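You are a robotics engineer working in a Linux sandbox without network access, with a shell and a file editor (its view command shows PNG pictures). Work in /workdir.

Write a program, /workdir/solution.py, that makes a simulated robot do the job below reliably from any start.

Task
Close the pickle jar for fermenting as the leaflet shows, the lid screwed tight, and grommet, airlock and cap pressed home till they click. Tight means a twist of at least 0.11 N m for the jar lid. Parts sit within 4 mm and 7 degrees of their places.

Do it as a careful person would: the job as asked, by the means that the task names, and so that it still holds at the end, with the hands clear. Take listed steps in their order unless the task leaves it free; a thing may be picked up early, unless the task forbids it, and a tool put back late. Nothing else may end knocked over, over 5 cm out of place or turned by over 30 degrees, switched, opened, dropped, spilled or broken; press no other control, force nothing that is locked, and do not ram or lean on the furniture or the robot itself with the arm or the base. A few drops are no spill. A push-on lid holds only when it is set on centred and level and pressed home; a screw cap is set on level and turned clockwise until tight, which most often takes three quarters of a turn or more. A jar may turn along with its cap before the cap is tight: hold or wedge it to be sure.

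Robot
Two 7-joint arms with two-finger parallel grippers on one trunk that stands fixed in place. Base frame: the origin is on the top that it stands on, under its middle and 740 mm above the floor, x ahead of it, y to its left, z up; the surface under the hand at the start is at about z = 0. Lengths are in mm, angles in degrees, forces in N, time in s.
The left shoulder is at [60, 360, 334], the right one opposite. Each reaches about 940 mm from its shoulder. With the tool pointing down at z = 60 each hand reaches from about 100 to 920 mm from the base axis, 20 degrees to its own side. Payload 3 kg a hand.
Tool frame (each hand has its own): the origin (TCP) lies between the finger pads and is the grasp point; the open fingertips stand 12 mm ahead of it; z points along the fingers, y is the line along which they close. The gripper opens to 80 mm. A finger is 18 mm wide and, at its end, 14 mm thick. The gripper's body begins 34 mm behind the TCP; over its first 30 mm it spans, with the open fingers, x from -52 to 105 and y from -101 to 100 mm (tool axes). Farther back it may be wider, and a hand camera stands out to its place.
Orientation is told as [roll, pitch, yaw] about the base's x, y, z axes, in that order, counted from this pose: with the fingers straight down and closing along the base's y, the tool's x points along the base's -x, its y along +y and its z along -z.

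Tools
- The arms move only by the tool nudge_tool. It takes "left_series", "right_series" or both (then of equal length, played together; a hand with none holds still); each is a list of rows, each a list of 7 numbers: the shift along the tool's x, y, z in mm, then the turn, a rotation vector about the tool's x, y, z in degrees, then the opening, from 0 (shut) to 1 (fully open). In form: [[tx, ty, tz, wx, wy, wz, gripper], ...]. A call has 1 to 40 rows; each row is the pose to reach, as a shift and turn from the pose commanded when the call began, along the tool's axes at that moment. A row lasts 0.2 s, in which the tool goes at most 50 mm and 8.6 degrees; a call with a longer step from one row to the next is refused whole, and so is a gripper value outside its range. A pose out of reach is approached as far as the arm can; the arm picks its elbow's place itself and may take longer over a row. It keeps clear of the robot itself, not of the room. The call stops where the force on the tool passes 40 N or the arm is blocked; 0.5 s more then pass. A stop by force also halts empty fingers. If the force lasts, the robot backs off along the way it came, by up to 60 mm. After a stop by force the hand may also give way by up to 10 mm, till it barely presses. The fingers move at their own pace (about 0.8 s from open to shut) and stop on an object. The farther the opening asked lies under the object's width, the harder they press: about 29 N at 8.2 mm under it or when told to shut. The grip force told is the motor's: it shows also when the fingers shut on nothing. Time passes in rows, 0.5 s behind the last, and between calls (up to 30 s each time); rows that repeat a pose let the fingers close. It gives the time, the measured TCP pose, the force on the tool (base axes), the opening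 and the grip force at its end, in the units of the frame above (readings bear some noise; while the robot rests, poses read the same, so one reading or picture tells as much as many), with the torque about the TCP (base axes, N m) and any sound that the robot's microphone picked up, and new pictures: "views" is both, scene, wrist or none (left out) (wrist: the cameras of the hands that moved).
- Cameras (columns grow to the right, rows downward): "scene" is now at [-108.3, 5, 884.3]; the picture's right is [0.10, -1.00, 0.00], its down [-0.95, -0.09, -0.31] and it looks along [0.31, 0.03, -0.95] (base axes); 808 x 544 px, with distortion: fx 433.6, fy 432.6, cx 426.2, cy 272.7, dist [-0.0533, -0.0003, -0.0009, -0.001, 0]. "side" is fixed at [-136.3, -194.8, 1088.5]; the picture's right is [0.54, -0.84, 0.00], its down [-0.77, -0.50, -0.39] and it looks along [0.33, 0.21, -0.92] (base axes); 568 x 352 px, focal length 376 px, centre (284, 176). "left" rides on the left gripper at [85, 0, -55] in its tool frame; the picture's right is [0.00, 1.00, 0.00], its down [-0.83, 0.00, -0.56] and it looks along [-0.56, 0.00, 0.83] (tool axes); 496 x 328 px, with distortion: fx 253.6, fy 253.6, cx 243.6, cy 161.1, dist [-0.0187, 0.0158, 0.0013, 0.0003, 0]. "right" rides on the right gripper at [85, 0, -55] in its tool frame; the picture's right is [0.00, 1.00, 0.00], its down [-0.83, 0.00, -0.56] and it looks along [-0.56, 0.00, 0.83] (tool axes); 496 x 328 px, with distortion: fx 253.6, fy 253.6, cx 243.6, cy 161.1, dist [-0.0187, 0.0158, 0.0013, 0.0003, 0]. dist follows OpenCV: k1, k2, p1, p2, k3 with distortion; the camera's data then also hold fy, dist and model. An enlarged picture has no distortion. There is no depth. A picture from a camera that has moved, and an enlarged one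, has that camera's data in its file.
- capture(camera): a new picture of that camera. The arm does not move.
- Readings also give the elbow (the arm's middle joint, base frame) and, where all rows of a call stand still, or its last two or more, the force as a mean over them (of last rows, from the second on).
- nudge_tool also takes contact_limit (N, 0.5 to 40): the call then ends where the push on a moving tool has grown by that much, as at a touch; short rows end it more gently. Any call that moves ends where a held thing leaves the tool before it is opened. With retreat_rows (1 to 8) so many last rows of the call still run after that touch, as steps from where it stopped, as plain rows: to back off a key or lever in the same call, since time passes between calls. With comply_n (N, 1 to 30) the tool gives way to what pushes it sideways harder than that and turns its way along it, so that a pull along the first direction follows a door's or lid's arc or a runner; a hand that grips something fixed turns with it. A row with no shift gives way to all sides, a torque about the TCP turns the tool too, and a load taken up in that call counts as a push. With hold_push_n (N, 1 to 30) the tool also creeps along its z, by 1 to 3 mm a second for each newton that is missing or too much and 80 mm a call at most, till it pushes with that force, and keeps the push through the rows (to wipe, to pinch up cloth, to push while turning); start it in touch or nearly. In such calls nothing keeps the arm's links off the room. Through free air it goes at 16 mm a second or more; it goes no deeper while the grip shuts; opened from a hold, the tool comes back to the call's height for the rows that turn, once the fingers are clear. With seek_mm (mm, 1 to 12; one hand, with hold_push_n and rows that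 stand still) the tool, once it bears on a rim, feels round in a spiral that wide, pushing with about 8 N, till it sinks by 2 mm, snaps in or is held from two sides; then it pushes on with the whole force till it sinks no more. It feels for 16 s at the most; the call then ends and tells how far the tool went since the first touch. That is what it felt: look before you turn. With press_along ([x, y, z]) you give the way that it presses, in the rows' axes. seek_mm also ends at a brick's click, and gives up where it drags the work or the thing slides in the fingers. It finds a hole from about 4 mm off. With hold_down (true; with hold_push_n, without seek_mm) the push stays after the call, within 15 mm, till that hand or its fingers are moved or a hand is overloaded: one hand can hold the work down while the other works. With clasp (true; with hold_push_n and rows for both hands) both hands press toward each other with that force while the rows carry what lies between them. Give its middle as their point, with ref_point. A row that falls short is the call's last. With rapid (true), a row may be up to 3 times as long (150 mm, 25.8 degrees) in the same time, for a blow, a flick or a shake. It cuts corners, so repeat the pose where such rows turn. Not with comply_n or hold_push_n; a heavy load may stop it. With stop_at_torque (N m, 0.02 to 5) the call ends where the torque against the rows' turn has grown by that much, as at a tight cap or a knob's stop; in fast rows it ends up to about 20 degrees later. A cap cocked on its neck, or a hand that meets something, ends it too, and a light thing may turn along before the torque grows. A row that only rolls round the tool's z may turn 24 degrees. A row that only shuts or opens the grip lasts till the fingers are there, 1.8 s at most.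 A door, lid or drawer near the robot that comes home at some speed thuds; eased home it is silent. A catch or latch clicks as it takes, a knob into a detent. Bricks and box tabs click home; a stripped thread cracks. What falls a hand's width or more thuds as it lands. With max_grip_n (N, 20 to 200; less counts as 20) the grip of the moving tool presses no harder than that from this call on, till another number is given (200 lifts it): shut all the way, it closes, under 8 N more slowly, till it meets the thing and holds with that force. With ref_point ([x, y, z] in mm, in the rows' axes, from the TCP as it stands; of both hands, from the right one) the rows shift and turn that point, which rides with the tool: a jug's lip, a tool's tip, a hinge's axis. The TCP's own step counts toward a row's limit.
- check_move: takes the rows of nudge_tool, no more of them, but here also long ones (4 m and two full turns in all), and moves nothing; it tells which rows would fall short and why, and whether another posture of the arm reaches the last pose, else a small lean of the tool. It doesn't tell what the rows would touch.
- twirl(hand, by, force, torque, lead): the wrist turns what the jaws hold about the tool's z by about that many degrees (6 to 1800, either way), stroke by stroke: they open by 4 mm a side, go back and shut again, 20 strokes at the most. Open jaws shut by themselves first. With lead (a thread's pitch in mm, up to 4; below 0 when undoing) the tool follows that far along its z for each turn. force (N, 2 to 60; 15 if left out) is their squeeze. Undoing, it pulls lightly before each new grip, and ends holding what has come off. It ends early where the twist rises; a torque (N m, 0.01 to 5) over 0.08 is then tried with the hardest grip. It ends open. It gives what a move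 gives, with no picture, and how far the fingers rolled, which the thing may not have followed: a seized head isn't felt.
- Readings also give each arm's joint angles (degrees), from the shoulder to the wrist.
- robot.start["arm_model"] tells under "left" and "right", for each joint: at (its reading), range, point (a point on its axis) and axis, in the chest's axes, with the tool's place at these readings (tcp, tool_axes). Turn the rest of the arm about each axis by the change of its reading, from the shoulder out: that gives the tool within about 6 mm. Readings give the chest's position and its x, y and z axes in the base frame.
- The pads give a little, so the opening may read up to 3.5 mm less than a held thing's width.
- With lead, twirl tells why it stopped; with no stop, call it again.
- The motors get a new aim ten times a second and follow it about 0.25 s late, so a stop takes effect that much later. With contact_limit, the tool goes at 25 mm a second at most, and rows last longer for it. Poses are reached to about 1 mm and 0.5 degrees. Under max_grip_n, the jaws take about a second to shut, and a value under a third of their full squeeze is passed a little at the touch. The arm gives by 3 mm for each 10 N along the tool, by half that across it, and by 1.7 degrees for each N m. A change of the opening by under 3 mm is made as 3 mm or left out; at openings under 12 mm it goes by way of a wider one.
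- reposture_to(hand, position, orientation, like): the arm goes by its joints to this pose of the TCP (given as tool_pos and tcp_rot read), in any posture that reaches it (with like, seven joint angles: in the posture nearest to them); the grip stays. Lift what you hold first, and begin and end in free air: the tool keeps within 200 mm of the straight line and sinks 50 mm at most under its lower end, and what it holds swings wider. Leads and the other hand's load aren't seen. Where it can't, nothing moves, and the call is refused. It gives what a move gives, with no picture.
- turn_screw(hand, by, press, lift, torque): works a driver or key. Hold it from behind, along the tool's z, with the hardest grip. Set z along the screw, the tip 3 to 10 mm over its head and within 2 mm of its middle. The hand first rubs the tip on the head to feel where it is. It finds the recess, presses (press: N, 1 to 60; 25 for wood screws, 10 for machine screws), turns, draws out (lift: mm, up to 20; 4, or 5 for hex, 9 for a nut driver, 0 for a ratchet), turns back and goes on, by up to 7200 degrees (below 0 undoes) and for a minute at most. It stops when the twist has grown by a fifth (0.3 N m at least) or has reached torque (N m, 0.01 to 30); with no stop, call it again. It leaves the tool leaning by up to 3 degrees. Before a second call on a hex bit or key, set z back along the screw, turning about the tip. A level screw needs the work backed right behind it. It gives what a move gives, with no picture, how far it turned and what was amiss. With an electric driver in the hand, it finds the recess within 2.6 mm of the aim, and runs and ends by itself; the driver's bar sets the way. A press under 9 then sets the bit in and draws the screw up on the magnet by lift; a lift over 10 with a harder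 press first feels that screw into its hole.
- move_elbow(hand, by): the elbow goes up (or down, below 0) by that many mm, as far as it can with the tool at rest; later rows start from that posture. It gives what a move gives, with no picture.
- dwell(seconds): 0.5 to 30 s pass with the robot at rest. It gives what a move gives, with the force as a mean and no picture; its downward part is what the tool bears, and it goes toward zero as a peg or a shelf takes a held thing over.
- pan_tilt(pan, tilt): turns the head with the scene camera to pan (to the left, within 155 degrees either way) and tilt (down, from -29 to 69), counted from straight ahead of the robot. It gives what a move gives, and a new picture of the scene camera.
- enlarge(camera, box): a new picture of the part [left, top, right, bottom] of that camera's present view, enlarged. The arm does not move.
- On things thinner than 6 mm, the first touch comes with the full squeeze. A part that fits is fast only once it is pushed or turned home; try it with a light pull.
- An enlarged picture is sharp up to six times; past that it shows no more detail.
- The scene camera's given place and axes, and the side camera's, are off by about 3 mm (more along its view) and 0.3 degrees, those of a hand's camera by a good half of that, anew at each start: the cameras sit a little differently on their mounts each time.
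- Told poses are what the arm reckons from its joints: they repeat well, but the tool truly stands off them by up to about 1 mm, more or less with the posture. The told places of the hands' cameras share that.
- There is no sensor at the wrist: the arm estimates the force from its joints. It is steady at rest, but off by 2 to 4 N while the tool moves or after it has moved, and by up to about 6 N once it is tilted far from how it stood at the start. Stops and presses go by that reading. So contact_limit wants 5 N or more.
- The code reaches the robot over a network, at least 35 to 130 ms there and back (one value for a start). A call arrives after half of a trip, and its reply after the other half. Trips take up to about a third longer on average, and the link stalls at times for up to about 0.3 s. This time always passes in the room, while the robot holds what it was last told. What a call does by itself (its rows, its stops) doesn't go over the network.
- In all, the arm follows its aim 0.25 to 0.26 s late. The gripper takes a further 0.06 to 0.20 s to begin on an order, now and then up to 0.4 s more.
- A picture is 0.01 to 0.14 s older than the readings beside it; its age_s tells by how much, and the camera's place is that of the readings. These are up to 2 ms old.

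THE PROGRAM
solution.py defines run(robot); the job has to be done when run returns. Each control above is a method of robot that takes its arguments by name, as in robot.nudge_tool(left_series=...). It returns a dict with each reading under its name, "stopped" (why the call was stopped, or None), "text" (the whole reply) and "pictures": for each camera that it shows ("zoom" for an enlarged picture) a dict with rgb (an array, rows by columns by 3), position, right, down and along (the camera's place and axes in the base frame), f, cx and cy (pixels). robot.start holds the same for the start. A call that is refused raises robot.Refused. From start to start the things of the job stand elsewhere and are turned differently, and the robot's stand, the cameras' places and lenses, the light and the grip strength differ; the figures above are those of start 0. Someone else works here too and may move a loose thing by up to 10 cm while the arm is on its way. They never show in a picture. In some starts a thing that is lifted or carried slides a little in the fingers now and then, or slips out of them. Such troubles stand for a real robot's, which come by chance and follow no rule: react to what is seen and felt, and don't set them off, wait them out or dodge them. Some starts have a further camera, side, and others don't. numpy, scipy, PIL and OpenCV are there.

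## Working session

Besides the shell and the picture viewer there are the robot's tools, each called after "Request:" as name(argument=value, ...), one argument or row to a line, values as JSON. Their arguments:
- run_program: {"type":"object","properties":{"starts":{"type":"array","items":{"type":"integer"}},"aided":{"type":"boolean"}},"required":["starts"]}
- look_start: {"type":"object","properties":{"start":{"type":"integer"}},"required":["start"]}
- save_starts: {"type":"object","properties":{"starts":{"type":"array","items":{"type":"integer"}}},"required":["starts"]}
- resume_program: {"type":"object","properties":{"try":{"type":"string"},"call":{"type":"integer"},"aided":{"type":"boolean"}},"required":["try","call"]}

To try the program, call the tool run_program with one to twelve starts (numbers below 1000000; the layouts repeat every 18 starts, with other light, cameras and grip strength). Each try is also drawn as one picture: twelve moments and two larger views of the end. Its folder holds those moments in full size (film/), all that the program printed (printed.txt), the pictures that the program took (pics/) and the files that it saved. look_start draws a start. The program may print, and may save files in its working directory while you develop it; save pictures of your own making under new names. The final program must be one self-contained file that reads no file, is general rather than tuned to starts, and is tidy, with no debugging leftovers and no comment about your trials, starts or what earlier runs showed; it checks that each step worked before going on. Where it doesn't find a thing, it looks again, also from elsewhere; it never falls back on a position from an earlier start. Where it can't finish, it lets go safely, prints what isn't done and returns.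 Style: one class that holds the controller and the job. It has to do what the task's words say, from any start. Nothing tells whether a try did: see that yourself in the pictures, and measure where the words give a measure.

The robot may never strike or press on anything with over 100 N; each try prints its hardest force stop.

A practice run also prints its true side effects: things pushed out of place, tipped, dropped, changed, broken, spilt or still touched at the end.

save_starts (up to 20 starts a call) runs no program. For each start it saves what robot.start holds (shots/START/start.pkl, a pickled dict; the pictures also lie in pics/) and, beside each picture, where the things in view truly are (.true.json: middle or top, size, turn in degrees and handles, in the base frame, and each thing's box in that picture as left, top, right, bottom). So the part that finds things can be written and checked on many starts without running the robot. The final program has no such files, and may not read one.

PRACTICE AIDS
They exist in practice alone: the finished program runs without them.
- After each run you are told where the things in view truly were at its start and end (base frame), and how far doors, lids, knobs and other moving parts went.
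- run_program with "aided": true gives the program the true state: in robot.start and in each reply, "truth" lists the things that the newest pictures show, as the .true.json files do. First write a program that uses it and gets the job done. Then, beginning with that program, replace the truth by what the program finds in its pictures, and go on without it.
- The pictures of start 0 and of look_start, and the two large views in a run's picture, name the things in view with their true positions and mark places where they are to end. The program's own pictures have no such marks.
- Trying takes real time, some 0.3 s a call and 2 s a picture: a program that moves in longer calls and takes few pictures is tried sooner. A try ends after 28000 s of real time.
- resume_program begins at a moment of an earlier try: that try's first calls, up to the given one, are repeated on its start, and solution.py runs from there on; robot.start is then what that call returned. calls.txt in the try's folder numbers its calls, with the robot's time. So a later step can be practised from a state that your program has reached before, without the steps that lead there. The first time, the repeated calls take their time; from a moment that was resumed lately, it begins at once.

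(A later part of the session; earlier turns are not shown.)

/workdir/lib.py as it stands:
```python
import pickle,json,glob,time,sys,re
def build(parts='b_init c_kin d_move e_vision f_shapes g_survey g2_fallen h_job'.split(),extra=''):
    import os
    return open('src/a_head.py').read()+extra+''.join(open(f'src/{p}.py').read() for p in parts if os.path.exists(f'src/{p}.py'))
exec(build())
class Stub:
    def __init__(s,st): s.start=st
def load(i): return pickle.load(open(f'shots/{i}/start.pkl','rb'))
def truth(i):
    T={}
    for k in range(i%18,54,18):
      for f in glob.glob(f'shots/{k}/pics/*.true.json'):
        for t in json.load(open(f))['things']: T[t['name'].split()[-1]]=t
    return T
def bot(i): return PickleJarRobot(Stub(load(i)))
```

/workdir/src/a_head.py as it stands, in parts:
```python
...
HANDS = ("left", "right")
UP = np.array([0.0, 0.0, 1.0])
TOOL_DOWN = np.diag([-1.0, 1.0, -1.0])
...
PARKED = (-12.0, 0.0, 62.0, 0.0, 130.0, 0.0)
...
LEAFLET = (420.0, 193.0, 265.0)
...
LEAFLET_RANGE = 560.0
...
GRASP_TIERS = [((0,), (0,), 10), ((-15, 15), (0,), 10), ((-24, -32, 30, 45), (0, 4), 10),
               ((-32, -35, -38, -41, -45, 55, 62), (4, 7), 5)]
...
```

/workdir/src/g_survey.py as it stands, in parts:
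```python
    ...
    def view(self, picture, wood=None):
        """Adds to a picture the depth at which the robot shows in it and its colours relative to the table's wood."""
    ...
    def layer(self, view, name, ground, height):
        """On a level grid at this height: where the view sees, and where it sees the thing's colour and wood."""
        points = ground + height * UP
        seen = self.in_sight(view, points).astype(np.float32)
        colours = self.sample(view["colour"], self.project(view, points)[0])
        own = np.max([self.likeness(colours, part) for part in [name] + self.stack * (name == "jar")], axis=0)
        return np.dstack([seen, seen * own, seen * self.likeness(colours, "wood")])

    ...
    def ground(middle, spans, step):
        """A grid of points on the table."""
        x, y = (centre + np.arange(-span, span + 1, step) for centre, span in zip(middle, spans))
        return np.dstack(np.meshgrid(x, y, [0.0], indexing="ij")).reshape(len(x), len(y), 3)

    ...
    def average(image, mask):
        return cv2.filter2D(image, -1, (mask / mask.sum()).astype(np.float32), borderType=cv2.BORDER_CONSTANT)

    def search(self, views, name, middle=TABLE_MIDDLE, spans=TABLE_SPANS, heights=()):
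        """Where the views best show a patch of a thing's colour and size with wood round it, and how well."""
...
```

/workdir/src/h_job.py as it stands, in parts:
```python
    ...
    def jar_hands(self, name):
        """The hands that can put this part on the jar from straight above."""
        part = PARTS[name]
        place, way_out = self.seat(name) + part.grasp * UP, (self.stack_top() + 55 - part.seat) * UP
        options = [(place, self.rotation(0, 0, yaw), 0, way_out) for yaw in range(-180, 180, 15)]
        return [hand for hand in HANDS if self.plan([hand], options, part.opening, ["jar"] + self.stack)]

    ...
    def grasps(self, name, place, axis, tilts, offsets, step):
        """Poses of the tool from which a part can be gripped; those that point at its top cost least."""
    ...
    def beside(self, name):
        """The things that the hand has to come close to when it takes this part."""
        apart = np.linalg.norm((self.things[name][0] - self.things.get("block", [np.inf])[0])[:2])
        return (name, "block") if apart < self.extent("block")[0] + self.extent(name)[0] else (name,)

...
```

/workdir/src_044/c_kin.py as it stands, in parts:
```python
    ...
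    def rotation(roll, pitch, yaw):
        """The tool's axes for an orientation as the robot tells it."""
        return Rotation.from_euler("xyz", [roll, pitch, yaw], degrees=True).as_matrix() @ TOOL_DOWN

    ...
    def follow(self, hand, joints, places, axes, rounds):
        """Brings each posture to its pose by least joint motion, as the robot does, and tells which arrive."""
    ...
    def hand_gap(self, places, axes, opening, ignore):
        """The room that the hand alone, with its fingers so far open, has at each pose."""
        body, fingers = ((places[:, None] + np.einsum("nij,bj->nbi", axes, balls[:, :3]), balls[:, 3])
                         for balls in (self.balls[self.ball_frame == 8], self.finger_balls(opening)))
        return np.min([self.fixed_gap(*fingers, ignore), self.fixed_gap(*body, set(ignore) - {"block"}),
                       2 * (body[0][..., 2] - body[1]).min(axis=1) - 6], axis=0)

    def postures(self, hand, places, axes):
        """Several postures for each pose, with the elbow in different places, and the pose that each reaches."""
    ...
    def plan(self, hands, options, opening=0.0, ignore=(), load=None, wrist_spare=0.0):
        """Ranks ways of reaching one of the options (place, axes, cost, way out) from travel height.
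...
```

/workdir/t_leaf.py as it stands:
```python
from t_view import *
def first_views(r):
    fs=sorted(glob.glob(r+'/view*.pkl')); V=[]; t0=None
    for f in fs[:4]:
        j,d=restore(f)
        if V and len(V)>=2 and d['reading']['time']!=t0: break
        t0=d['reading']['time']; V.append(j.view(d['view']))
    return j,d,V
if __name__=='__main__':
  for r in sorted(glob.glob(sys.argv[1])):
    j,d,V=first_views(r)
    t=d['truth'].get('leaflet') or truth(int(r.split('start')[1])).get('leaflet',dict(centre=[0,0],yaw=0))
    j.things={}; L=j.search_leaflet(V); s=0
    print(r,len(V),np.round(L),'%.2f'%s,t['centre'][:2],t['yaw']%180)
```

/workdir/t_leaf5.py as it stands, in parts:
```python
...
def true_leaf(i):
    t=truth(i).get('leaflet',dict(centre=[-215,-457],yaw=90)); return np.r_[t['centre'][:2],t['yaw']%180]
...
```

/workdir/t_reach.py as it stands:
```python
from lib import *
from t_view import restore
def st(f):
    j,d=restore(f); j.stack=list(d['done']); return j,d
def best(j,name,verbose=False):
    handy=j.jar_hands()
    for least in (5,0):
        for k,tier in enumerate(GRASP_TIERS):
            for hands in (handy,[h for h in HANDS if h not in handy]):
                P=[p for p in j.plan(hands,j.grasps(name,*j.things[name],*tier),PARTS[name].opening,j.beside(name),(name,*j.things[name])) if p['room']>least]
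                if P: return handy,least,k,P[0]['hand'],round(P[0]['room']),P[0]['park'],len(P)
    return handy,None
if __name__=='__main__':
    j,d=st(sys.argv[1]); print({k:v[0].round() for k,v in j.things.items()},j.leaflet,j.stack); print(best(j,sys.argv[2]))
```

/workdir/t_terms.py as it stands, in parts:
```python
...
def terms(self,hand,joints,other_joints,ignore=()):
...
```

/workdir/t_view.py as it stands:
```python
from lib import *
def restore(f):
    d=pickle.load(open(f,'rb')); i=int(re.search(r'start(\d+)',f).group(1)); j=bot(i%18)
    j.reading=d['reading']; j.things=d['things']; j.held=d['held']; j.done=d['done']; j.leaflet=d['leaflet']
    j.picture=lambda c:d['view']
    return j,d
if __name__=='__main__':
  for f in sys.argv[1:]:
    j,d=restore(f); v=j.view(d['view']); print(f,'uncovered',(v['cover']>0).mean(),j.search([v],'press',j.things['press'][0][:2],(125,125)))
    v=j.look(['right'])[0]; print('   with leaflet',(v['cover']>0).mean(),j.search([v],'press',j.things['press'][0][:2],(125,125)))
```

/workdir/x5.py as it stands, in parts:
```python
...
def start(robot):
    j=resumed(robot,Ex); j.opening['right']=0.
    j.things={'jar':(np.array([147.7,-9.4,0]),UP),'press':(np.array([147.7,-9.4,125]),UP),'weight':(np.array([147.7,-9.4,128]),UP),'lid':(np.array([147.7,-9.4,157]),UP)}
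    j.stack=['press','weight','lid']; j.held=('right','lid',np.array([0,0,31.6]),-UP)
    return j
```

View /workdir/v/a.png

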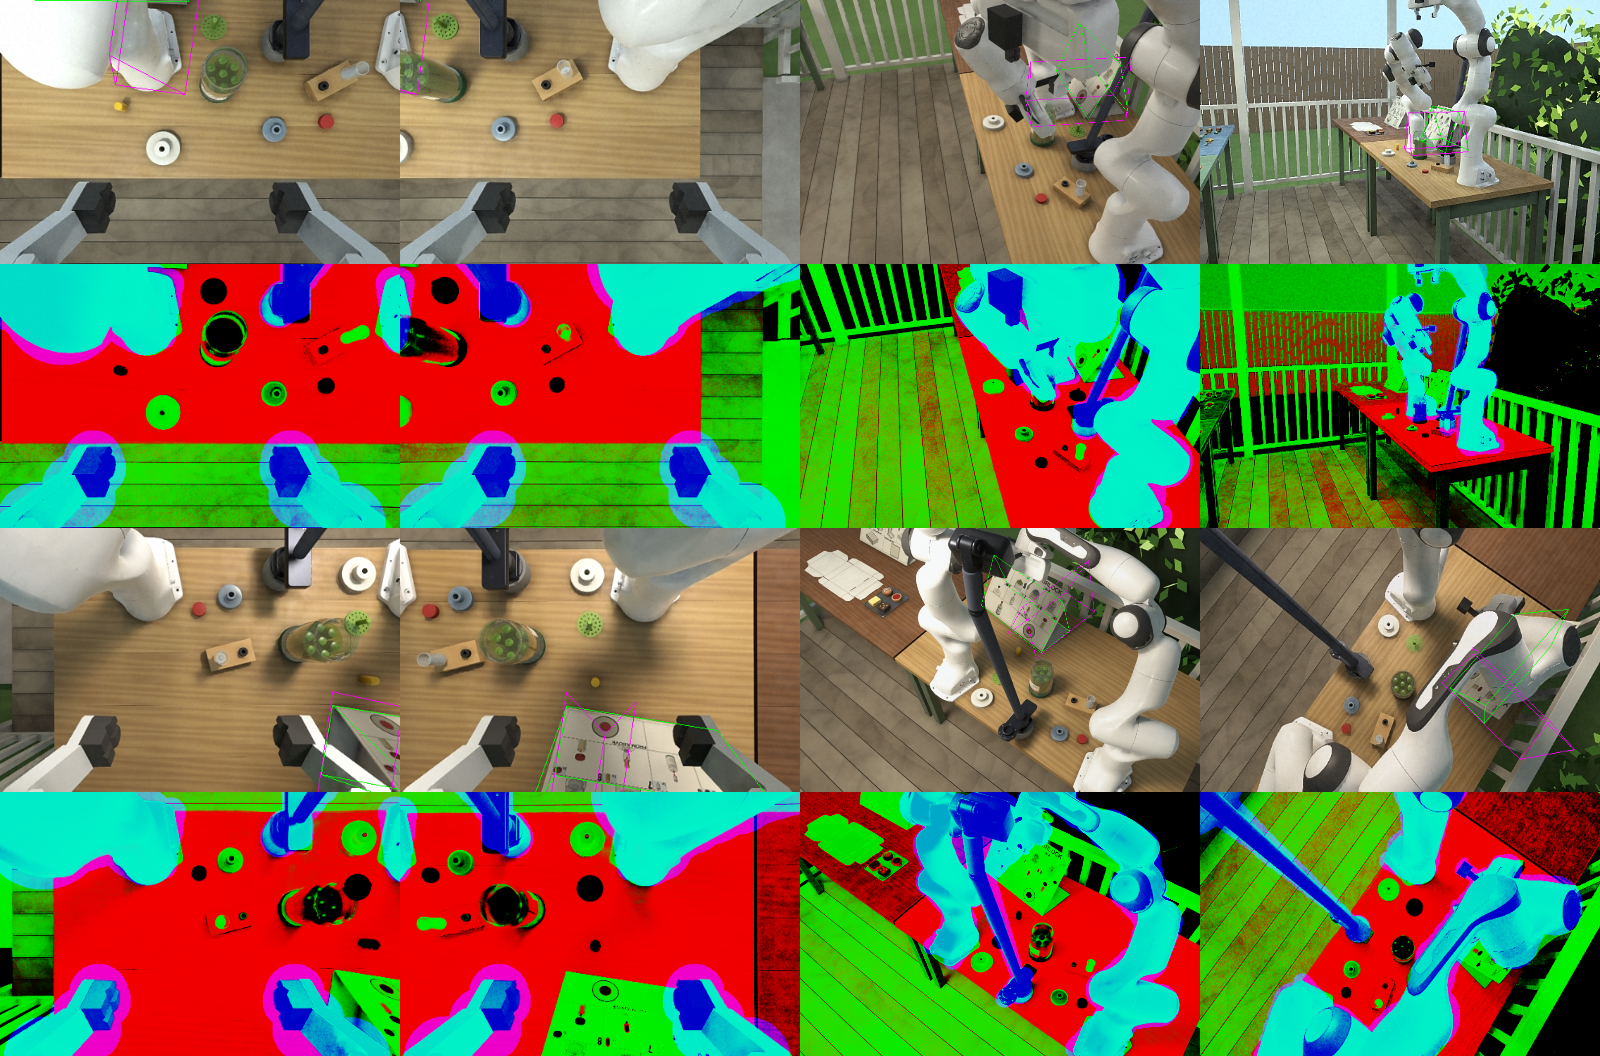

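```bash
cd /workdir && ls runs/048_start95/pics | head -8; cat > t_5.py <<'E'
from t_terms import *
import glob
j,d=st('runs/048_start95/view009.pkl'); name='press'
j.leaflet=(-215,-457,90); j.things['jar']=(np.array([114.,-169,0]),UP); j.things['press']=(np.array([-45.,-179,0]),UP)
print(j.joint_range.tolist(), j.jar_hands(name))
for k,tier in enumerate(GRASP_TIERS):
    opts=j.grasps(name,*j.things[name],*tier)
    for h in HANDS:
        P=j.plan([h],opts,36,j.beside(name),(name,*j.things[name]))
        print(k,h,len(P),[(round(p['room']),p['park'],p['joints'].round().tolist()) for p in sorted(P,key=lambda p:-p['room'])[:1]])
    places,axes=np.array([o[0] for o in opts]),np.array([o[1] for o in opts])
    sp=j.hand_gap(places,axes,36,j.beside(name)); ok=np.flatnonzero(sp>0)
    for h in HANDS:
        q,ix=j.postures(h,places[ok],axes[ok])
        if not len(q): print(k,h,'no postures'); continue
        T=terms(j,h,q,np.array([-110,*PARKED]),j.beside(name)); m=np.min(list(T.values()),axis=0)
        for b in np.argsort(-m)[:2]:
            print('   ',k,h,len(q),q[b].round(),Rotation.from_matrix(axes[ok][ix[b]]@TOOL_DOWN).as_euler('xyz',degrees=True).round(),{n:round(v[b]) for n,v in T.items() if v[b]<20})
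q=np.array([[126.3, -56.2, 4.3, 151.9, 8.5, 115.9, -170.7]]); A=j.rotation(0,-32,-60)
for s in np.r_[np.linspace([-57,-274,400],[-55,-164,100],8),np.linspace([-55,-164,100],[-46,-179,36],3)]:
    q,_=j.follow('right',q,s[None],A[None],4); T=terms(j,'right',q,np.array([-20,*PARKED]),('press',))
    print(s.round(),q.round(),{n:round(v[0]) for n,v in T.items() if v[0]<20})
E
python3 t_5.py
```

```text
000_left.json
000_left.png
000_right.json
000_right.png
000_scene.json
000_scene.png
000_side.json
000_side.png
[[-164.0, 164.0], [-99.0, 99.0], [-164.0, 164.0], [6.0, 174.0], [-164.0, 164.0], [-33.0, 179.0], [-209.0, 119.0]] ['left']
0 left 0 []
0 right 0 []
    0 left 197 [ 55.  44.  43. 122. -53.  36.  -4.] [   0.    0. -140.] {'feet': 2, 'mast': -21}
    0 left 197 [ 55.  44.  43. 122. -53.  36. -24.] [   0.    0. -160.] {'other': 13, 'feet': 2, 'mast': -21, 'room': 7}
0 right no postures
1 left 2 [(0, 80.0, [38.0, 25.0, 78.0, 97.0, -11.0, 84.0, 68.0])]
1 right 0 []
    1 left 342 [ 53.  45.  43. 120. -28.  36. -97.] [  0. -15. 150.] {'other': 17, 'feet': 9, 'mast': 14, 'link': 9}
    1 left 342 [ 53.  45.  43. 120. -28.  36.  83.] [  0.  15. -30.] {'other': 17, 'mast': 14, 'link': 9}
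    1 right 42 [ -84.  -10. -156.  167.  157.    9.   -7.] [  0.  15. -30.] {'joint': 19, 'mast': 18}
    1 right 42 [ -91.  -10. -149.  167.  149.    8.   -9.] [ -0.  15. -20.] {'own': 13, 'mast': 12, 'link': 19}
2 left 0 []
2 right 0 []
    2 left 712 [ 105.   35.  -13.  120. -105.   -5.  112.] [ -0. -24. -90.] {'joint': 20, 'mast': 10, 'room': 7, 'link': 12, 'rail': 10}
    2 left 712 [ 104.   34.  -12.  121. -107.   -4.  113.] [ -0. -24. -90.] {'joint': 14, 'mast': 7, 'room': 8, 'link': 14, 'rail': 10}
    2 right 555 [  44.   15.   60.  171.  -24.   28. -150.] [  0. -24. -80.] {'joint': 5, 'mast': 13, 'room': 18, 'rail': 4}
    2 right 555 [  53.   13.   57.  170.  -37.   32. -162.] [  0. -24. -50.] {'joint': 8, 'room': 14, 'rail': 3}
3 left 0 []
3 right 0 []
    3 left 830 [  56.   44.   49.  127.   79.   -7. -131.] [   0.  -32. -140.] {'mast': 3, 'room': 3, 'link': 1}
    3 left 830 [  69.   36.   34.  127.   80.    5. -130.] [   0.  -32. -145.] {'mast': 3, 'room': -1, 'link': -2}
    3 right 1324 [  82.    7.   26.  172.   63.   30. -174.] [   0.  -32. -140.] {'joint': 1, 'room': 3, 'link': 1}
    3 right 1324 [ 126.    7.  -16.  171.   68.   35. -177.] [   0.  -32. -140.] {'joint': 3, 'room': 3, 'link': 1}
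[ -57. -274.  400.] [[ 126.  -56.    4.  152.    8.  116. -171.]] {}
[ -57. -258.  357.] [[ 126.  -54.    4.  157.    7.  109. -173.]] {}
[ -56. -243.  314.] [[ 125.  -50.    3.  162.    6.  100. -174.]] {}
[ -56. -227.  271.] [[ 124.  -44.    3.  165.    5.   91. -176.]] {}
[ -56. -211.  229.] [[ 123.  -37.    2.  167.    4.   82. -177.]] {'joint': 20, 'room': 16, 'rail': -5}
[ -56. -195.  186.] [[ 122.  -27.    1.  168.    3.   71. -178.]] {'joint': 16, 'rear': 19, 'rail': -13}
[ -55. -180.  143.] [[ 121.  -16.    1.  167.    1.   61. -179.]] {'joint': 19, 'rear': 18, 'rail': -13}
[ -55. -164.  100.] [[ 120.   -5.    0.  165.    0.   52. -180.]] {'rear': 17, 'rail': -12}
[ -55. -164.  100.] [[ 120.   -5.    0.  165.    0.   52. -180.]] {'rear': 17, 'rail': -12}
[ -50. -172.   68.] [[ 120.    2.    0.  166.    0.   44. -180.]] {'link': 15, 'rail': -20}
[ -46. -179.   36.] [[ 120.    9.    0.  166.    0.   37. -180.]] {'room': 18, 'link': 6, 'rail': -24}
```

```bash
cd /workdir && cat > t_edge.py <<'E'
from t_leaf import *
import collections
R=collections.defaultdict(list)
for r in sorted(glob.glob('runs/04[268]_start*')+glob.glob('runs/034_start*')):
    if len(glob.glob(r+'/view*.pkl'))<5: continue
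    j,d,V=first_views(r)
    if d['leaflet'] is not None or any(v is None for v in V): continue
    g=j.ground((250,0),(500,300),10)
    L=np.array([j.layer(v,'wood',g,0) for v in V[:2]]).sum(axis=(0,2))
    share=L[:,2]/(L[:,0]+3); ok=np.flatnonzero(share>0.5); seen=np.flatnonzero(L[:,0]>8)
    R[int(r.split('start')[1])%18].append((int(g[ok[0],0,0]),int(g[ok[-1],0,0]),'seen',int(g[seen[0],0,0]),int(g[seen[-1],0,0])))
for k in sorted(R): print(k,R[k])
E
python3 t_edge.py
```

```text
0 [(-70, 610, 'seen', -120, 610), (-120, 380, 'seen', -120, 600)]
1 [(-130, 600, 'seen', -130, 600), (-130, 430, 'seen', -120, 590)]
2 [(-120, 370, 'seen', -120, 600), (-70, 530, 'seen', -130, 600), (-70, 600, 'seen', -120, 600)]
3 [(-70, 380, 'seen', -120, 600), (-70, 370, 'seen', -120, 600)]
4 [(-60, 420, 'seen', -120, 600), (-70, 570, 'seen', -120, 590)]
5 [(-120, 370, 'seen', -120, 600), (-130, 370, 'seen', -130, 600), (-130, 370, 'seen', -130, 600), (-120, 370, 'seen', -120, 600)]
6 [(-70, 600, 'seen', -120, 600), (-70, 600, 'seen', -120, 600)]
7 [(-70, 600, 'seen', -120, 600), (-70, 600, 'seen', -120, 600), (-70, 600, 'seen', -120, 600)]
8 [(-90, 600, 'seen', -120, 600), (-90, 600, 'seen', -120, 600), (-90, 600, 'seen', -120, 600), (-90, 600, 'seen', -120, 600)]
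9 [(-130, 600, 'seen', -130, 600), (-70, 610, 'seen', -120, 600)]
10 [(-70, 380, 'seen', -120, 600), (-130, 610, 'seen', -130, 610), (-70, 380, 'seen', -120, 600)]
11 [(-70, 420, 'seen', -120, 600), (-70, 420, 'seen', -120, 600), (-70, 600, 'seen', -120, 600), (-70, 420, 'seen', -120, 600)]
12 [(-70, 600, 'seen', -120, 600), (-70, 550, 'seen', -120, 600), (-130, 600, 'seen', -130, 600)]
13 [(-70, 600, 'seen', -120, 600), (-130, 420, 'seen', -130, 600), (-70, 390, 'seen', -120, 600)]
14 [(-70, 310, 'seen', -120, 600), (-130, 610, 'seen', -130, 600), (-70, 600, 'seen', -120, 600)]
15 [(-130, 600, 'seen', -130, 600), (-130, 610, 'seen', -130, 610)]
16 [(-70, 600, 'seen', -120, 600), (-70, 600, 'seen', -120, 600)]
17 [(-70, 410, 'seen', -120, 600), (-60, 410, 'seen', -120, 600)]
```

Request:
save_starts(
  starts=[59,77,95,96,94,83,85,78,81,99,76,82,65],
)

```text
shots/59: start.pkl, pics/000_scene.true.json, pics/000_right.true.json, pics/000_left.true.json, pics/000_side.true.json
shots/77: start.pkl, pics/000_scene.true.json, pics/000_right.true.json, pics/000_left.true.json, pics/000_side.true.json
shots/95: start.pkl, pics/000_scene.true.json, pics/000_right.true.json, pics/000_left.true.json, pics/000_side.true.json
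shots/96: start.pkl, pics/000_scene.true.json, pics/000_right.true.json, pics/000_left.true.json, pics/000_side.true.json
shots/94: start.pkl, pics/000_scene.true.json, pics/000_right.true.json, pics/000_left.true.json, pics/000_side.true.json
shots/83: start.pkl, pics/000_scene.true.json, pics/000_right.true.json, pics/000_left.true.json, pics/000_side.true.json
shots/85: start.pkl, pics/000_scene.true.json, pics/000_right.true.json, pics/000_left.true.json, pics/000_side.true.json
shots/78: start.pkl, pics/000_scene.true.json, pics/000_right.true.json, pics/000_left.true.json, pics/000_side.true.json
shots/81: start.pkl, pics/000_scene.true.json, pics/000_right.true.json, pics/000_left.true.json, pics/000_side.true.json
shots/99: start.pkl, pics/000_scene.true.json, pics/000_right.true.json, pics/000_left.true.json, pics/000_side.true.json
shots/76: start.pkl, pics/000_scene.true.json, pics/000_right.true.json, pics/000_left.true.json, pics/000_side.true.json
shots/82: start.pkl, pics/000_scene.true.json, pics/000_right.true.json, pics/000_left.true.json, pics/000_side.true.json
shots/65: start.pkl, pics/000_scene.true.json, pics/000_right.true.json, pics/000_left.true.json, pics/000_side.true.json
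```

```bash
cd /workdir && cp -r src src_048 && cat > t_leaf7.py <<'E'
from t_leaf5 import *
import os
def sl2(self,views,mode):
        jar = self.search(views, "jar")[0]
        ground, local = self.ground(jar[:2], [LEAFLET_RANGE + 240] * 2, 10), self.ground((0, 0), (270, 270), 10)
        shares = np.array([0.02, 0.3, 0.6, 0.85])
        layers = np.array([[self.layer(view, "leaflet", ground, share * LEAFLET[2]) for view in views] for share in shares])
        paper = (layers @ [1, 1, -3]).sum(axis=1) / (layers[..., 0].sum(axis=1) + 0.5)
        wood, near = layers[0, ..., 2].max(axis=0), np.linalg.norm(ground - jar, axis=-1) < LEAFLET_RANGE
        if mode>=1:
            feet=np.hypot(ground[...,0]-self.shoulder[0],np.abs(ground[...,1])+self.shoulder[1])<90
            feet|=np.linalg.norm(ground,axis=-1)<50
            paper[:,feet]=-4
            wood[feet]=1
        found = []
        for heading in range(0, 180, 4):
            along, across = np.moveaxis(np.abs(Rotation.from_euler("z", -heading, degrees=True).apply(
                local.reshape(-1, 3)).reshape(local.shape)[..., :2]) - np.divide(LEAFLET[:2], 2), -1, 0)
            score = np.mean([self.average(level, np.maximum(along, across + share * LEAFLET[1] / 2) < 0)
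                             for share, level in zip(shares, paper)], axis=0)
            score = score * self.average(wood, np.abs(np.maximum(along, across) - 20) < 15) * near
            best = np.unravel_index(score.argmax(), score.shape)
            found.append((score[best], *ground[best][:2], heading))
        return max(found)
if __name__=='__main__':
  for o in sorted(pickle.load(open('leaf5.pkl','rb'))):
    r=o[1]; i=int(r.split('start')[1])
    if not(o[5]>30 or o[6]>10 or o[3]<0.6 or o[0]==5) or not os.path.exists(f'shots/{i}'): continue
    j,d,V=first_views(r); j.things={}; j.stack=[]; t=true_leaf(i%18)
    b=bot(i); S=[b.view(b.robot.start['pictures'][c]) for c in('scene','side')]
    res=[]
    for W in (V,V+[s for s in S if s],V[:3]+[s for s in S[:1] if s]):
        L=sl2(j,W,1); res.append('%.2f %4d %2d'%(L[0],np.linalg.norm(np.array(L[1:3])-t[:2]),abs((L[3]-t[2]+90)%180-90)))
    print(o[0],r,o[3],o[5:],'|',' | '.join(res),flush=True)
E
time python3 t_leaf7.py
```

```text
4 runs/048_start94 0.54 (18, 2) | 0.54   18  2 | 0.60   18  2 | 0.52   24  6
5 runs/018_start5 0.98 (10, 2) | 0.98    9  2 | 1.16    9  2 | 0.40  336 10
5 runs/020_start41 0.94 (13, 2) | 0.94   12  2 | 1.05   12  2 | 0.89    5  2
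5 runs/021_start59 0.62 (788, 2) | 0.62  787  2 | 0.70  787  2 | 0.61  796  2
5 runs/022_start23 0.56 (710, 2) | 0.56  709  2 | 0.63  709  2 | 0.46  686  2
5 runs/034_start23 0.62 (722, 2) | 0.62  722  2 | 0.69  722  2 | 0.50  683  2
5 runs/034_start41 0.98 (5, 2) | 0.98    5  2 | 1.05   12  2 | 0.89    5  2
5 runs/042_start77 0.64 (712, 2) | 0.64  711  2 | 0.97    3  2 | 0.50  794  2
5 runs/048_start95 0.43 (188, 82) | 0.41  274 62 | 0.53  274 62 | 0.48  684  2
6 runs/019_start24 0.66 (45, 15) | 0.66   45 15 | 0.94    9  1 | 0.73   38 11
6 runs/042_start78 0.47 (16, 3) | 0.47   15  3 | 0.61    5  3 | 0.32  132 75
6 runs/048_start96 0.52 (137, 89) | 0.52  137 89 | 0.59   47 15 | 0.58  126 83
9 runs/018_start9 0.55 (9, 4) | 0.55    8  4 | 0.60   18  4 | 0.40  393 20
9 runs/046_start81 0.59 (3, 8) | 0.59    2  8 | 0.72    2  0 | 0.45  554 16
10 runs/046_start82 0.7 (10, 13) | 0.70   10 13 | 0.78    6 13 | 0.50   12 13
11 runs/046_start83 0.37 (7, 0) | 0.37    7  0 | 0.51    4  0 | 0.33  675  4
13 runs/046_start85 0.48 (4, 5) | 0.48    4  5 | 0.70   10  1 | 0.45  679  3
14 runs/020_start50 0.8 (152, 19) | 0.80  152 19 | 1.19   11  3 | 0.79    7  1
17 runs/017_start17 0.56 (14, 4) | 0.56   14  4 | 0.81   14  4 | 0.46   23  8
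17 runs/018_start17 0.54 (14, 4) | 0.54   14  4 | 0.80   14  4 | 0.47   27 12
real	1m42.730s
user	1m17.243s
sys	0m0.422s
```

```bash
cd /workdir && grep -n "==\|!!\|LOCATE\|heard\|SIL\|REFUSED\|stopped\|force" runs/048_start92/log.txt | awk -F: 'BEGIN{f=0} /mount bell/{f=1} f' | cut -c1-230 | head -90; cat runs/048_start92/printed.txt | head
```

```text
332:== mount bell
333:== pick_up bell
348:== set_down
357: 563.1 nudge r [140.6, -120.3, 46.7] [-0.1, -33.9, 179.9] F [1.6, -0.1, 1.6] Mz 0.01 w 21.4 17.8  {'contact_limit': 6.0} [": the force on the tool changed by as much as was asked; the commanded pose now lies on the row's line,
383:   SIL089 bell 4 views [137.8, -120.2, 29.5] [138.8, -120.2, 21.7] tilt 1 q 0.93
386:   LOCATE bell True [140.3, -120.2, 22.0] tilt 0 err [-0.2, 0.8, -0.5] tilt 0
387:== pick_up bell
402:== insert bell
404:!! insert RuntimeError('the left hand does not get where it should (stopped in row 2 (left hand): the held thing left the tool; the commanded pose is now the measured one)')
405:!! mount RuntimeError('the left hand does not get where it should (stopped in row 2 (left hand): the held thing left the tool; the commanded pose is now the measured one)')
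406:== recover bell
409:== survey
441:   SIL103 bell 4 views [110.0, -177.5, 14.0] [108.7, -176.5, 11.6] tilt 87 q 0.91
444:   LOCATE bell True [102.5, -187.5, 24.0] tilt 87 err [-0.1, 0.9, 1.1] tilt 90
445:== mount bell
446:== pick_up bell
459:== set_down
468: 808.5 nudge l [163.3, -143.5, 15.3] [-0.2, 7.7, -45.1] F [-0.4, 0.8, -0.3] Mz -0.06 w 21.1 17.8  {'contact_limit': 6.0} [": the force on the tool changed by as much as was asked; the commanded pose now lies on the row's line,
493:   SIL115 bell 4 views [162.9, -143.1, 11.7] [155.3, -135.5, 11.2] tilt 90 q 0.92
496:   LOCATE bell True [155.4, -135.6, 11.7] tilt 90 err [0.6, -0.9, 0.3] tilt 90
497:== pick_up bell
510:== set_down
519: 941.8 nudge r [176.9, -120.3, 19.4] [0.2, 24.9, -0.1] F [0.6, -0.7, 4.9] Mz 0.1 w 21.1 17.4  {'contact_limit': 6.0} [": the force on the tool changed by as much as was asked; the commanded pose now lies on the row's line, as 
545:   SIL127 bell 4 views [162.3, -120.2, 13.2] [162.8, -119.9, 11.7] tilt 90 q 0.91
548:   LOCATE bell True [162.3, -120.2, 15.7] tilt 90 err [0.3, 0.1, 0.4] tilt 90
549:== pick_up bell
563:== set_down
572:1080.5 nudge l [166.5, -145.5, 17.9] [0.1, 32.6, -44.9] F [0.7, 0.4, 0.3] Mz 0.11 w 21.1 16.9  {'contact_limit': 6.0} [": the force on the tool changed by as much as was asked; the commanded pose now lies on the row's line, as
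598:   SIL139 bell 4 views [163.3, -144.8, 9.9] [156.7, -136.2, 10.7] tilt 90 q 0.92
601:   LOCATE bell True [155.8, -134.8, 14.9] tilt 90 err [0.1, -0.5, 0.4] tilt 90
602:== pick_up bell
615:== set_down
618:   REFUSED reposture_to it found no way there; nothing moved
619:   REFUSED reposture_to it found no way there; nothing moved
621:   REFUSED reposture_to it found no way there; nothing moved
623:   REFUSED reposture_to it found no way there; nothing moved
625:   REFUSED reposture_to it found no way there; nothing moved
627:   REFUSED reposture_to it found no way there; nothing moved
629:   REFUSED reposture_to it found no way there; nothing moved
631:   REFUSED reposture_to it found no way there; nothing moved
633:   REFUSED reposture_to it found no way there; nothing moved
634:   REFUSED reposture_to it found no way there; nothing moved
636:   REFUSED reposture_to it found no way there; nothing moved
638:   REFUSED reposture_to it found no way there; nothing moved
640:   REFUSED reposture_to it found no way there; nothing moved
641:   REFUSED reposture_to it found no way there; nothing moved
642:   REFUSED reposture_to it found no way there; nothing moved
643:   REFUSED reposture_to it found no way there; nothing moved
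644:   REFUSED reposture_to it found no way there; nothing moved
645:   REFUSED reposture_to it found no way there; nothing moved
646:   REFUSED reposture_to it found no way there; nothing moved
647:   REFUSED reposture_to it found no way there; nothing moved
648:   REFUSED reposture_to it found no way there; nothing moved
649:   REFUSED reposture_to it found no way there; nothing moved
650:   REFUSED reposture_to it found no way there; nothing moved
651:   REFUSED reposture_to it found no way there; nothing moved
653:   REFUSED reposture_to it found no way there; nothing moved
654:   REFUSED reposture_to it found no way there; nothing moved
656:   REFUSED reposture_to it found no way there; nothing moved
657:   REFUSED reposture_to it found no way there; nothing moved
659:   REFUSED reposture_to it found no way there; nothing moved
660:   REFUSED reposture_to it found no way there; nothing moved
662:   REFUSED reposture_to it found no way there; nothing moved
663:   REFUSED reposture_to it found no way there; nothing moved
665:   REFUSED reposture_to it found no way there; nothing moved
666:   REFUSED reposture_to it found no way there; nothing moved
668:   REFUSED reposture_to it found no way there; nothing moved
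669:   REFUSED reposture_to it found no way there; nothing moved
671:   REFUSED reposture_to it found no way there; nothing moved
672:   REFUSED reposture_to it found no way there; nothing moved
674:   REFUSED reposture_to it found no way there; nothing moved
675:   REFUSED reposture_to it found no way there; nothing moved
677:   REFUSED reposture_to it found no way there; nothing moved
678:   REFUSED reposture_to it found no way there; nothing moved
680:   REFUSED reposture_to it found no way there; nothing moved
681:   REFUSED reposture_to it found no way there; nothing moved
683:   REFUSED reposture_to it found no way there; nothing moved
684:   REFUSED reposture_to it found no way there; nothing moved
686:   REFUSED reposture_to it found no way there; nothing moved
687:   REFUSED reposture_to it found no way there; nothing moved
689:   REFUSED reposture_to it found no way there; nothing moved
696:1258.9 nudge r [345.8, 15.3, 19.5] [0.1, 24.3, -44.8] F [-1.2, 0.5, 1.0] Mz -0.12 w 21.1 18.2  {'contact_limit': 6.0} [": the force on the tool changed by as much as was asked; the commanded pose now lies on the row's line, as
720:   SIL151 bell 4 views [335.5, 25.6, 10.5] [335.2, 25.4, 10.9] tilt 88 q 0.87
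723:   LOCATE bell True [335.5, 25.6, 15.5] tilt 88 err [-0.4, 0.1, 1.1] tilt 90
724:!! mount RuntimeError('the bell cannot be taken the right way up')
725:== recover bell
727:== survey
761:   SIL163 bell 4 views [337.5, 22.5, 12.0] [335.2, 25.3, 11.5] tilt 88 q 0.89
764:   LOCATE bell True [325.0, 37.5, 12.0] tilt 88 err [-0.4, -0.0, 1.0] tilt 90
765:== mount bell
Stopped, because the right hand does not get where it should (stopped in row 11 (right hand): the force on the tool passed its limit at 42 N (the readings are from after the stop); the commanded pose is now the measured one). Not done: bell, cap
real 7869 dropped [] attempts ['bell', 'bell', 'bell', 'bell', 'bell', 'bell', 'bell'] 2 [1,0]T[0,0]osqTTosqTT!T![0,1]o
```

```bash
cd /workdir && cat > t_leaf8.py <<'E'
from t_leaf5 import *
import os
def sl3(self,views):
        jar = self.search(views, "jar")[0]
        ground, local = self.ground(jar[:2], [LEAFLET_RANGE + 240] * 2, 10), self.ground((0, 0), (270, 270), 10)
        shares = np.array([0.02, 0.3, 0.6, 0.85])
        layers = np.array([[self.layer(view, "leaflet", ground, share * LEAFLET[2]) for view in views] for share in shares])
        paper = (layers @ [1, 1, -3]).sum(axis=1) / (layers[..., 0].sum(axis=1) + 0.5)
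        wood, near = layers[0, ..., 2].max(axis=0), np.linalg.norm(ground - jar, axis=-1) < LEAFLET_RANGE
        feet=np.hypot(ground[...,0]-self.shoulder[0],np.abs(ground[...,1])+self.shoulder[1])<90
        paper[:,feet]=-8
        found = [[],[],[]]
        for heading in range(0, 180, 4):
            turned=Rotation.from_euler("z", -heading, degrees=True).apply(local.reshape(-1, 3)).reshape(local.shape)[..., :2]
            along, across = np.moveaxis(np.abs(turned) - np.divide(LEAFLET[:2], 2), -1, 0)
            score = np.mean([self.average(level, np.maximum(along, across + share * LEAFLET[1] / 2) < 0)
                             for share, level in zip(shares, paper)], axis=0)*near
            ring=np.abs(np.maximum(along, across) - 20) < 15
            ends,sides=([self.average(wood,ring&(other<0)&(s*turned[...,k]>0)) for s in(1,-1)] for k,other in((0,across),(1,along)))
            e,s,R=np.maximum(*ends),np.maximum(*sides),self.average(wood,ring)
            for F,S in zip(found,(score*R*np.minimum(e,s),score*e*s,score*R*e*s)):
                best = np.unravel_index(S.argmax(), S.shape)
                F.append((S[best], *ground[best][:2], heading))
        return [max(F) for F in found]
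if __name__=='__main__':
  for o in sorted(pickle.load(open('leaf5.pkl','rb'))):
    r=o[1]; i=int(r.split('start')[1])
    if not(o[5]>30 or o[6]>10 or o[3]<0.6 or o[0]==5) or not os.path.exists(f'shots/{i}') or r[5:8] in('017','022','020') and o[0]!=14: continue
    j,d,V=first_views(r); j.things={}; j.stack=[]; t=true_leaf(i%18)
    b=bot(i); S=[b.view(b.robot.start['pictures'][c]) for c in('scene','side')]
    res=[]
    for W in (V+[s for s in S if s],V[:3]+[s for s in S[:1] if s]):
        res.append('  '.join('%.2f %3d %2d'%(L[0],np.linalg.norm(np.array(L[1:3])-t[:2]),abs((L[3]-t[2]+90)%180-90)) for L in sl3(j,W)))
    print('%2d'%o[0],r[5:].ljust(12),'|',' | '.join(res),flush=True)
E
time python3 t_leaf8.py
```

```text
 4 048_start94  | 0.50  18  2  0.88  26  2  0.47  18  2 | 0.44  14  2  0.73  26  2  0.40  14  2
 5 018_start5   | 0.95   9  2  1.13   9  2  0.89   9  2 | 0.25 103  2  0.44 322 22  0.23 103  2
 5 021_start59  | 0.43 606 26  0.88 608 26  0.41 606 26 | 0.25 779  6  0.48 779  6  0.24 779  6
 5 034_start23  | 0.37 702 22  0.78 323 26  0.33 700 14 | 0.25 288 62  0.46 288 62  0.24 288 62
 5 034_start41  | 0.78  12  2  1.12  12  2  0.74  12  2 | 0.66   5  2  0.99   5  2  0.62   5  2
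 5 042_start77  | 0.61   3  2  1.09 469 26  0.57   3  2 | 0.19 900 14  0.34 900 14  0.18 900 14
 5 048_start95  | 0.38 290 70  0.62 282 62  0.36 290 70 | 0.24 693  6  0.35 702 10  0.22 702 10
 6 019_start24  | 0.89   9  1  1.38   9  1  0.84   9  1 | 0.67  53 11  1.08  46 11  0.64  53 11
 6 042_start78  | 0.57  15  3  0.86 142 71  0.54  15  3 | 0.27 132 71  0.52 142 71  0.25 132 71
 6 048_start96  | 0.55  54 15  0.91 144 71  0.52  54 15 | 0.52 126 79  0.94 138 71  0.48 126 79
 9 018_start9   | 0.49  10  0  0.71  10  4  0.46  10  0 | 0.27  17  4  0.42 477 28  0.23 846 60
 9 046_start81  | 0.67   2  0  0.80   2  0  0.63   2  0 | 0.23 834 56  0.46 582 36  0.21 834 56
10 046_start82  | 0.71   6  5  0.96 164 81  0.67   6  5 | 0.40  10  5  0.63 144 89  0.38  10  5
11 046_start83  | 0.48   4  0  0.76 138 56  0.45   4  0 | 0.25 653 20  0.45 645 32  0.24 662 24
13 046_start85  | 0.66   1  1  1.13   1  1  0.62   1  1 | 0.32 654 23  0.59 695 35  0.30 649 27
14 020_start50  | 1.07   3  1  1.38   7  1  1.00   3  1 | 0.73   3  1  1.24   3  1  0.69   3  1
17 018_start17  | 0.75   4  0  0.92  14  0  0.71   4  0 | 0.37  20  4  0.59 603 32  0.34  29  4
real	1m7.354s
user	0m54.507s
sys	0m0.308s
```

```bash
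cd /workdir && sed -n '445,470p;497,520p' runs/048_start92/log.txt | cut -c1-190; grep -n "==\|!!\|LOCATE\|heard\|passed its limit\|SLANT" runs/048_start92/log.txt | awk -F: '$1>724' | cut -c1-200 | head -70
```

```text
== mount bell
== pick_up bell
 751.2 nudge l [127.3, -143.8, 399.9] [-0.1, -18.0, -120.1] F [-0.3, -0.2, -0.9] Mz -0.19 w 79.7 0.0   
 753.8 repos l [101.6, -80.4, 399.8] [-0.1, 5.0, -117.5] F [-0.4, -0.6, -1.0] Mz 0.09 w 79.7 0.0   
   plan ('left', 'park', 110.0, 'room', 20, [56.9, -20.3, 25.5, 127.1, 5.8, 75.5, -38.5])
 755.9 nudge l [101.6, -80.4, 399.8] [-0.1, 5.0, -117.5] F [-0.3, -0.6, -1.0] Mz 0.11 w 41.8 0.1  {'max_grip_n': 20} 
 759.2 nudge l [101.2, -191.4, 84.6] [-0.1, 5.1, -117.6] F [0.0, 0.4, 0.5] Mz -0.03 w 41.8 0.0   
   FIT106 bell [119.0, -156.0, 11.2] moved [0.2, 1.0, 0.0] lean 87.5 q 0.62 err [0.1, 1.9, 1.1] tilt 90
 760.6 nudge l [102.5, -187.0, 40.9] [0.3, 4.8, -117.5] F [0.4, 1.5, -0.1] Mz 0.02 w 41.8 0.1   
   FIT107 bell [119.7, -156.0, 11.2] moved [0.6, 0.0, 0.0] lean 87.5 q 0.64 err [0.7, 1.9, 1.1] tilt 90
 762.8 nudge l [103.6, -187.0, 14.7] [-0.1, 5.2, -117.5] F [-0.1, 0.1, 0.0] Mz 0.01 w 41.8 0.1  {'contact_limit': 8} 
 765.0 nudge l [103.6, -187.0, 14.7] [-0.1, 5.2, -117.5] F [0.1, 0.2, 0.1] Mz -0.01 w 21.1 17.5  {'max_grip_n': 20} 
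 766.5 nudge l [104.0, -186.9, 40.7] [-0.1, 5.1, -117.5] F [0.3, 0.2, -1.7] Mz -0.05 w 21.1 17.2   
   FIT108 bell [119.6, -156.9, 34.5] moved [-0.4, -0.7, -2.7] lean 85.4 q 0.63 err [0.7, 1.1, -0.8] tilt 90
== set_down
 794.0 nudge l [101.0, -190.6, 85.0] [-0.1, 5.2, -117.6] F [0.6, 1.3, -0.1] Mz -0.01 w 21.1 17.6   
 796.6 nudge l [101.4, -79.3, 399.8] [0.1, 4.8, -117.5] F [0.1, -0.4, -1.9] Mz -0.04 w 21.1 17.4   
 799.0 repos l [273.8, -144.6, 400.0] [0.1, 9.6, -45.0] F [0.2, 0.6, -0.6] Mz -0.15 w 21.1 17.3   
   plan ('left', 'park', 110.0, 'room', 38, [95.7, 4.1, -30.9, 102.5, 5.4, 83.2, 18.6])
 802.5 nudge l [164.4, -144.1, 81.3] [0.0, 9.5, -45.0] F [-0.1, 1.8, -0.6] Mz 0.07 w 21.1 17.3   
   FIT110 bell [140.9, -120.6, 79.0] moved [0.6, -0.6, 1.3] lean 92.4 q 0.60 err [0.0, 0.3, -0.9] tilt 97
   SLANT 83 lean 90
 805.5 nudge l [163.0, -143.2, 33.2] [-0.2, 7.7, -45.1] F [0.2, 0.8, -1.5] Mz -0.05 w 21.1 17.5  {'contact_limit': 8} 
 808.5 nudge l [163.3, -143.5, 15.3] [-0.2, 7.7, -45.1] F [-0.4, 0.8, -0.3] Mz -0.06 w 21.1 17.8  {'contact_limit': 6.0} [": the force on the tool changed by as much as was asked; the comman
 809.5 nudge l [163.3, -143.5, 15.3] [-0.2, 7.7, -45.1] F [-0.6, 0.6, -0.4] Mz -0.05 w 31.2 0.2  {'max_grip_n': 20} 
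 811.1 nudge l [162.6, -142.8, 60.0] [-0.2, 7.7, -45.1] F [-0.1, 0.6, -1.2] Mz 0.0 w 31.2 0.0   
== pick_up bell
 885.9 nudge r [180.0, -92.3, 399.4] [0.2, -17.8, -119.8] F [2.2, -1.3, 0.8] Mz -0.2 w 79.4 0.0   
 890.0 repos r [134.3, -113.8, 399.9] [-0.1, 30.1, 133.9] F [-0.6, -1.6, 1.0] Mz 0.02 w 79.4 0.0   
   plan ('right', 'park', 20.0, 'room', 8, [136.6, -52.5, -32.8, 143.3, -34.4, 113.6, -17.8])
 892.1 nudge r [134.3, -113.8, 399.7] [-0.1, 30.1, 133.9] F [-0.4, -1.5, 1.0] Mz 0.0 w 41.5 0.1  {'max_grip_n': 20} 
 895.2 nudge r [133.0, -113.3, 82.0] [-0.1, 30.3, 133.9] F [0.0, -1.9, 1.0] Mz 0.07 w 41.5 0.1   
   FIT118 bell [170.2, -150.5, 11.3] moved [-0.3, 0.9, 0.0] lean 89.9 q 0.44 err [0.3, -0.0, 0.3] tilt 90
 896.6 nudge r [145.8, -125.2, 43.6] [0.3, 29.6, 134.1] F [1.0, 0.3, 0.8] Mz -0.01 w 41.5 0.1   
   FIT119 bell [170.0, -150.6, 11.3] moved [-0.2, -0.1, 0.0] lean 89.9 q 0.51 err [0.1, -0.1, 0.3] tilt 90
 898.8 nudge r [146.1, -125.5, 16.5] [-0.3, 29.8, 133.8] F [-0.2, -1.9, 1.0] Mz 0.03 w 41.5 0.1  {'contact_limit': 8} 
 901.0 nudge r [145.7, -125.0, 16.4] [-0.1, 30.1, 133.9] F [0.2, -2.2, 0.6] Mz 0.0 w 21.1 17.9  {'max_grip_n': 20} 
 902.6 nudge r [145.8, -124.9, 42.2] [-0.1, 30.1, 133.8] F [0.0, -2.1, -0.5] Mz -0.04 w 21.1 17.9   
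   FIT120 bell [171.3, -151.5, 41.7] moved [1.0, -1.1, 4.6] lean 94.8 q 0.60 err [0.5, -1.0, 2.9] tilt 90
== set_down
 926.9 nudge r [134.8, -113.8, 82.4] [-0.1, 30.1, 133.9] F [0.9, -1.6, 1.9] Mz -0.12 w 21.1 17.9   
 929.3 nudge r [134.7, -114.3, 400.3] [-0.1, 30.1, 133.8] F [0.4, -2.2, 0.1] Mz -0.07 w 21.1 17.9   
 933.0 repos r [286.8, -120.1, 400.0] [0.0, 25.4, 0.2] F [0.9, -0.3, 1.4] Mz -0.01 w 21.1 18.2   
   plan ('right', 'park', 20.0, 'room', 17, [24.4, -28.8, 10.6, 135.0, 18.5, 95.2, 30.8])
 936.4 nudge r [177.1, -119.4, 81.3] [0.1, 25.2, -0.1] F [1.6, 0.3, 0.7] Mz 0.07 w 21.1 17.8   
   FIT122 bell [140.5, -119.3, 78.0] moved [0.1, -0.0, 0.3] lean 90.6 q 0.52 err [-1.0, -0.4, 2.7] tilt 95
   SLANT 65 lean 90
 939.5 nudge r [176.0, -120.6, 32.7] [0.2, 24.9, -0.1] F [0.9, -0.8, 0.8] Mz -0.04 w 21.1 17.5  {'contact_limit': 8} 
 941.8 nudge r [176.9, -120.3, 19.4] [0.2, 24.9, -0.1] F [0.6, -0.7, 4.9] Mz 0.1 w 21.1 17.4  {'contact_limit': 6.0} [": the force on the tool changed by as much as was asked; the commanded 
 942.8 nudge r [176.8, -120.3, 19.4] [0.2, 24.9, -0.1] F [0.7, -0.1, 1.4] Mz 0.05 w 31.0 0.0  {'max_grip_n': 20} 
725:== recover bell
727:== survey
764:   LOCATE bell True [325.0, 37.5, 12.0] tilt 88 err [-0.4, -0.0, 1.0] tilt 90
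765:== mount bell
766:== pick_up bell
779:== set_down
788:   SLANT 122 lean 90
819:   LOCATE bell True [125.2, -135.3, 9.2] tilt 90 err [-0.1, 0.2, 0.3] tilt 90
820:== pick_up bell
835:== set_down
842:   SLANT 70 lean 90
873:   LOCATE bell True [161.6, -125.9, 13.2] tilt 91 err [-0.1, 0.5, 0.6] tilt 90
874:== pick_up bell
888:== set_down
895:   SLANT 96 lean 90
925:   LOCATE bell True [145.3, -141.0, 10.5] tilt 90 err [0.3, -0.0, 0.4] tilt 90
926:== pick_up bell
940:== set_down
943:!! set_down RuntimeError('the right hand does not get where it should (stopped in row 5 (right hand): the held thing left the tool; the commanded pose is now the measured one)')
944:!! mount RuntimeError('the right hand does not get where it should (stopped in row 5 (right hand): the held thing left the tool; the commanded pose is now the measured one)')
945:== recover bell
948:== survey
994:   LOCATE bell True [105.0, 35.0, 36.0] tilt 95 err [-0.5, 2.1, 1.3] tilt 90
995:== mount bell
996:== pick_up bell
997:!! pick_up RuntimeError('no hand can reach the bell')
998:!! mount RuntimeError('no hand can reach the bell')
999:== recover bell
1001:== survey
1033:2110.1 nudge l [121.7, -17.0, 145.5] [-0.2, -18.3, 105.1] F [-0.1, 0.0, -1.3] Mz 0.04 w 79.9 0.1 [46, 1, 34, 147, 1, 51, -176]  [': the force on the tool passed its limit at 40 N (the readings ar
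1034:!! recover RuntimeError('the left hand does not get where it should (stopped in row 11 (left hand): the force on the tool passed its limit at 40 N (the readings are from after the stop); the comm
1035:== recover bell
1037:== survey
1068:2193.0 nudge l [121.6, -16.7, 145.8] [-0.2, -18.1, 104.6] F [-0.1, 1.2, -0.9] Mz 0.02 w 79.9 0.1 [110, 1, -30, 147, 2, 51, -177]  [': the force on the tool passed its limit at 40 N (the readings 
1069:!! recover RuntimeError('the left hand does not get where it should (stopped in row 11 (left hand): the force on the tool passed its limit at 40 N (the readings are from after the stop); the comm
1070:== recover bell
1072:== survey
1120:   LOCATE bell True [107.5, 32.5, 24.0] tilt 86 err [-0.8, 1.3, 1.6] tilt 90
1121:== mount bell
1122:== pick_up bell
1123:!! pick_up RuntimeError('no hand can reach the bell')
1124:!! mount RuntimeError('no hand can reach the bell')
1125:== recover bell
1127:== survey
1170:2435.8 nudge r [104.4, 81.5, 181.4] [1.4, -18.4, -60.6] F [0.8, -2.1, 1.0] Mz -0.09 w 79.9 0.0 [8, 25, 82, 134, -38, 65, -184]  [': the force on the tool passed its limit at 42 N (the readings ar
1171:!! recover RuntimeError('the right hand does not get where it should (stopped in row 11 (right hand): the force on the tool passed its limit at 42 N (the readings are from after the stop); the co
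1172:== retire
```

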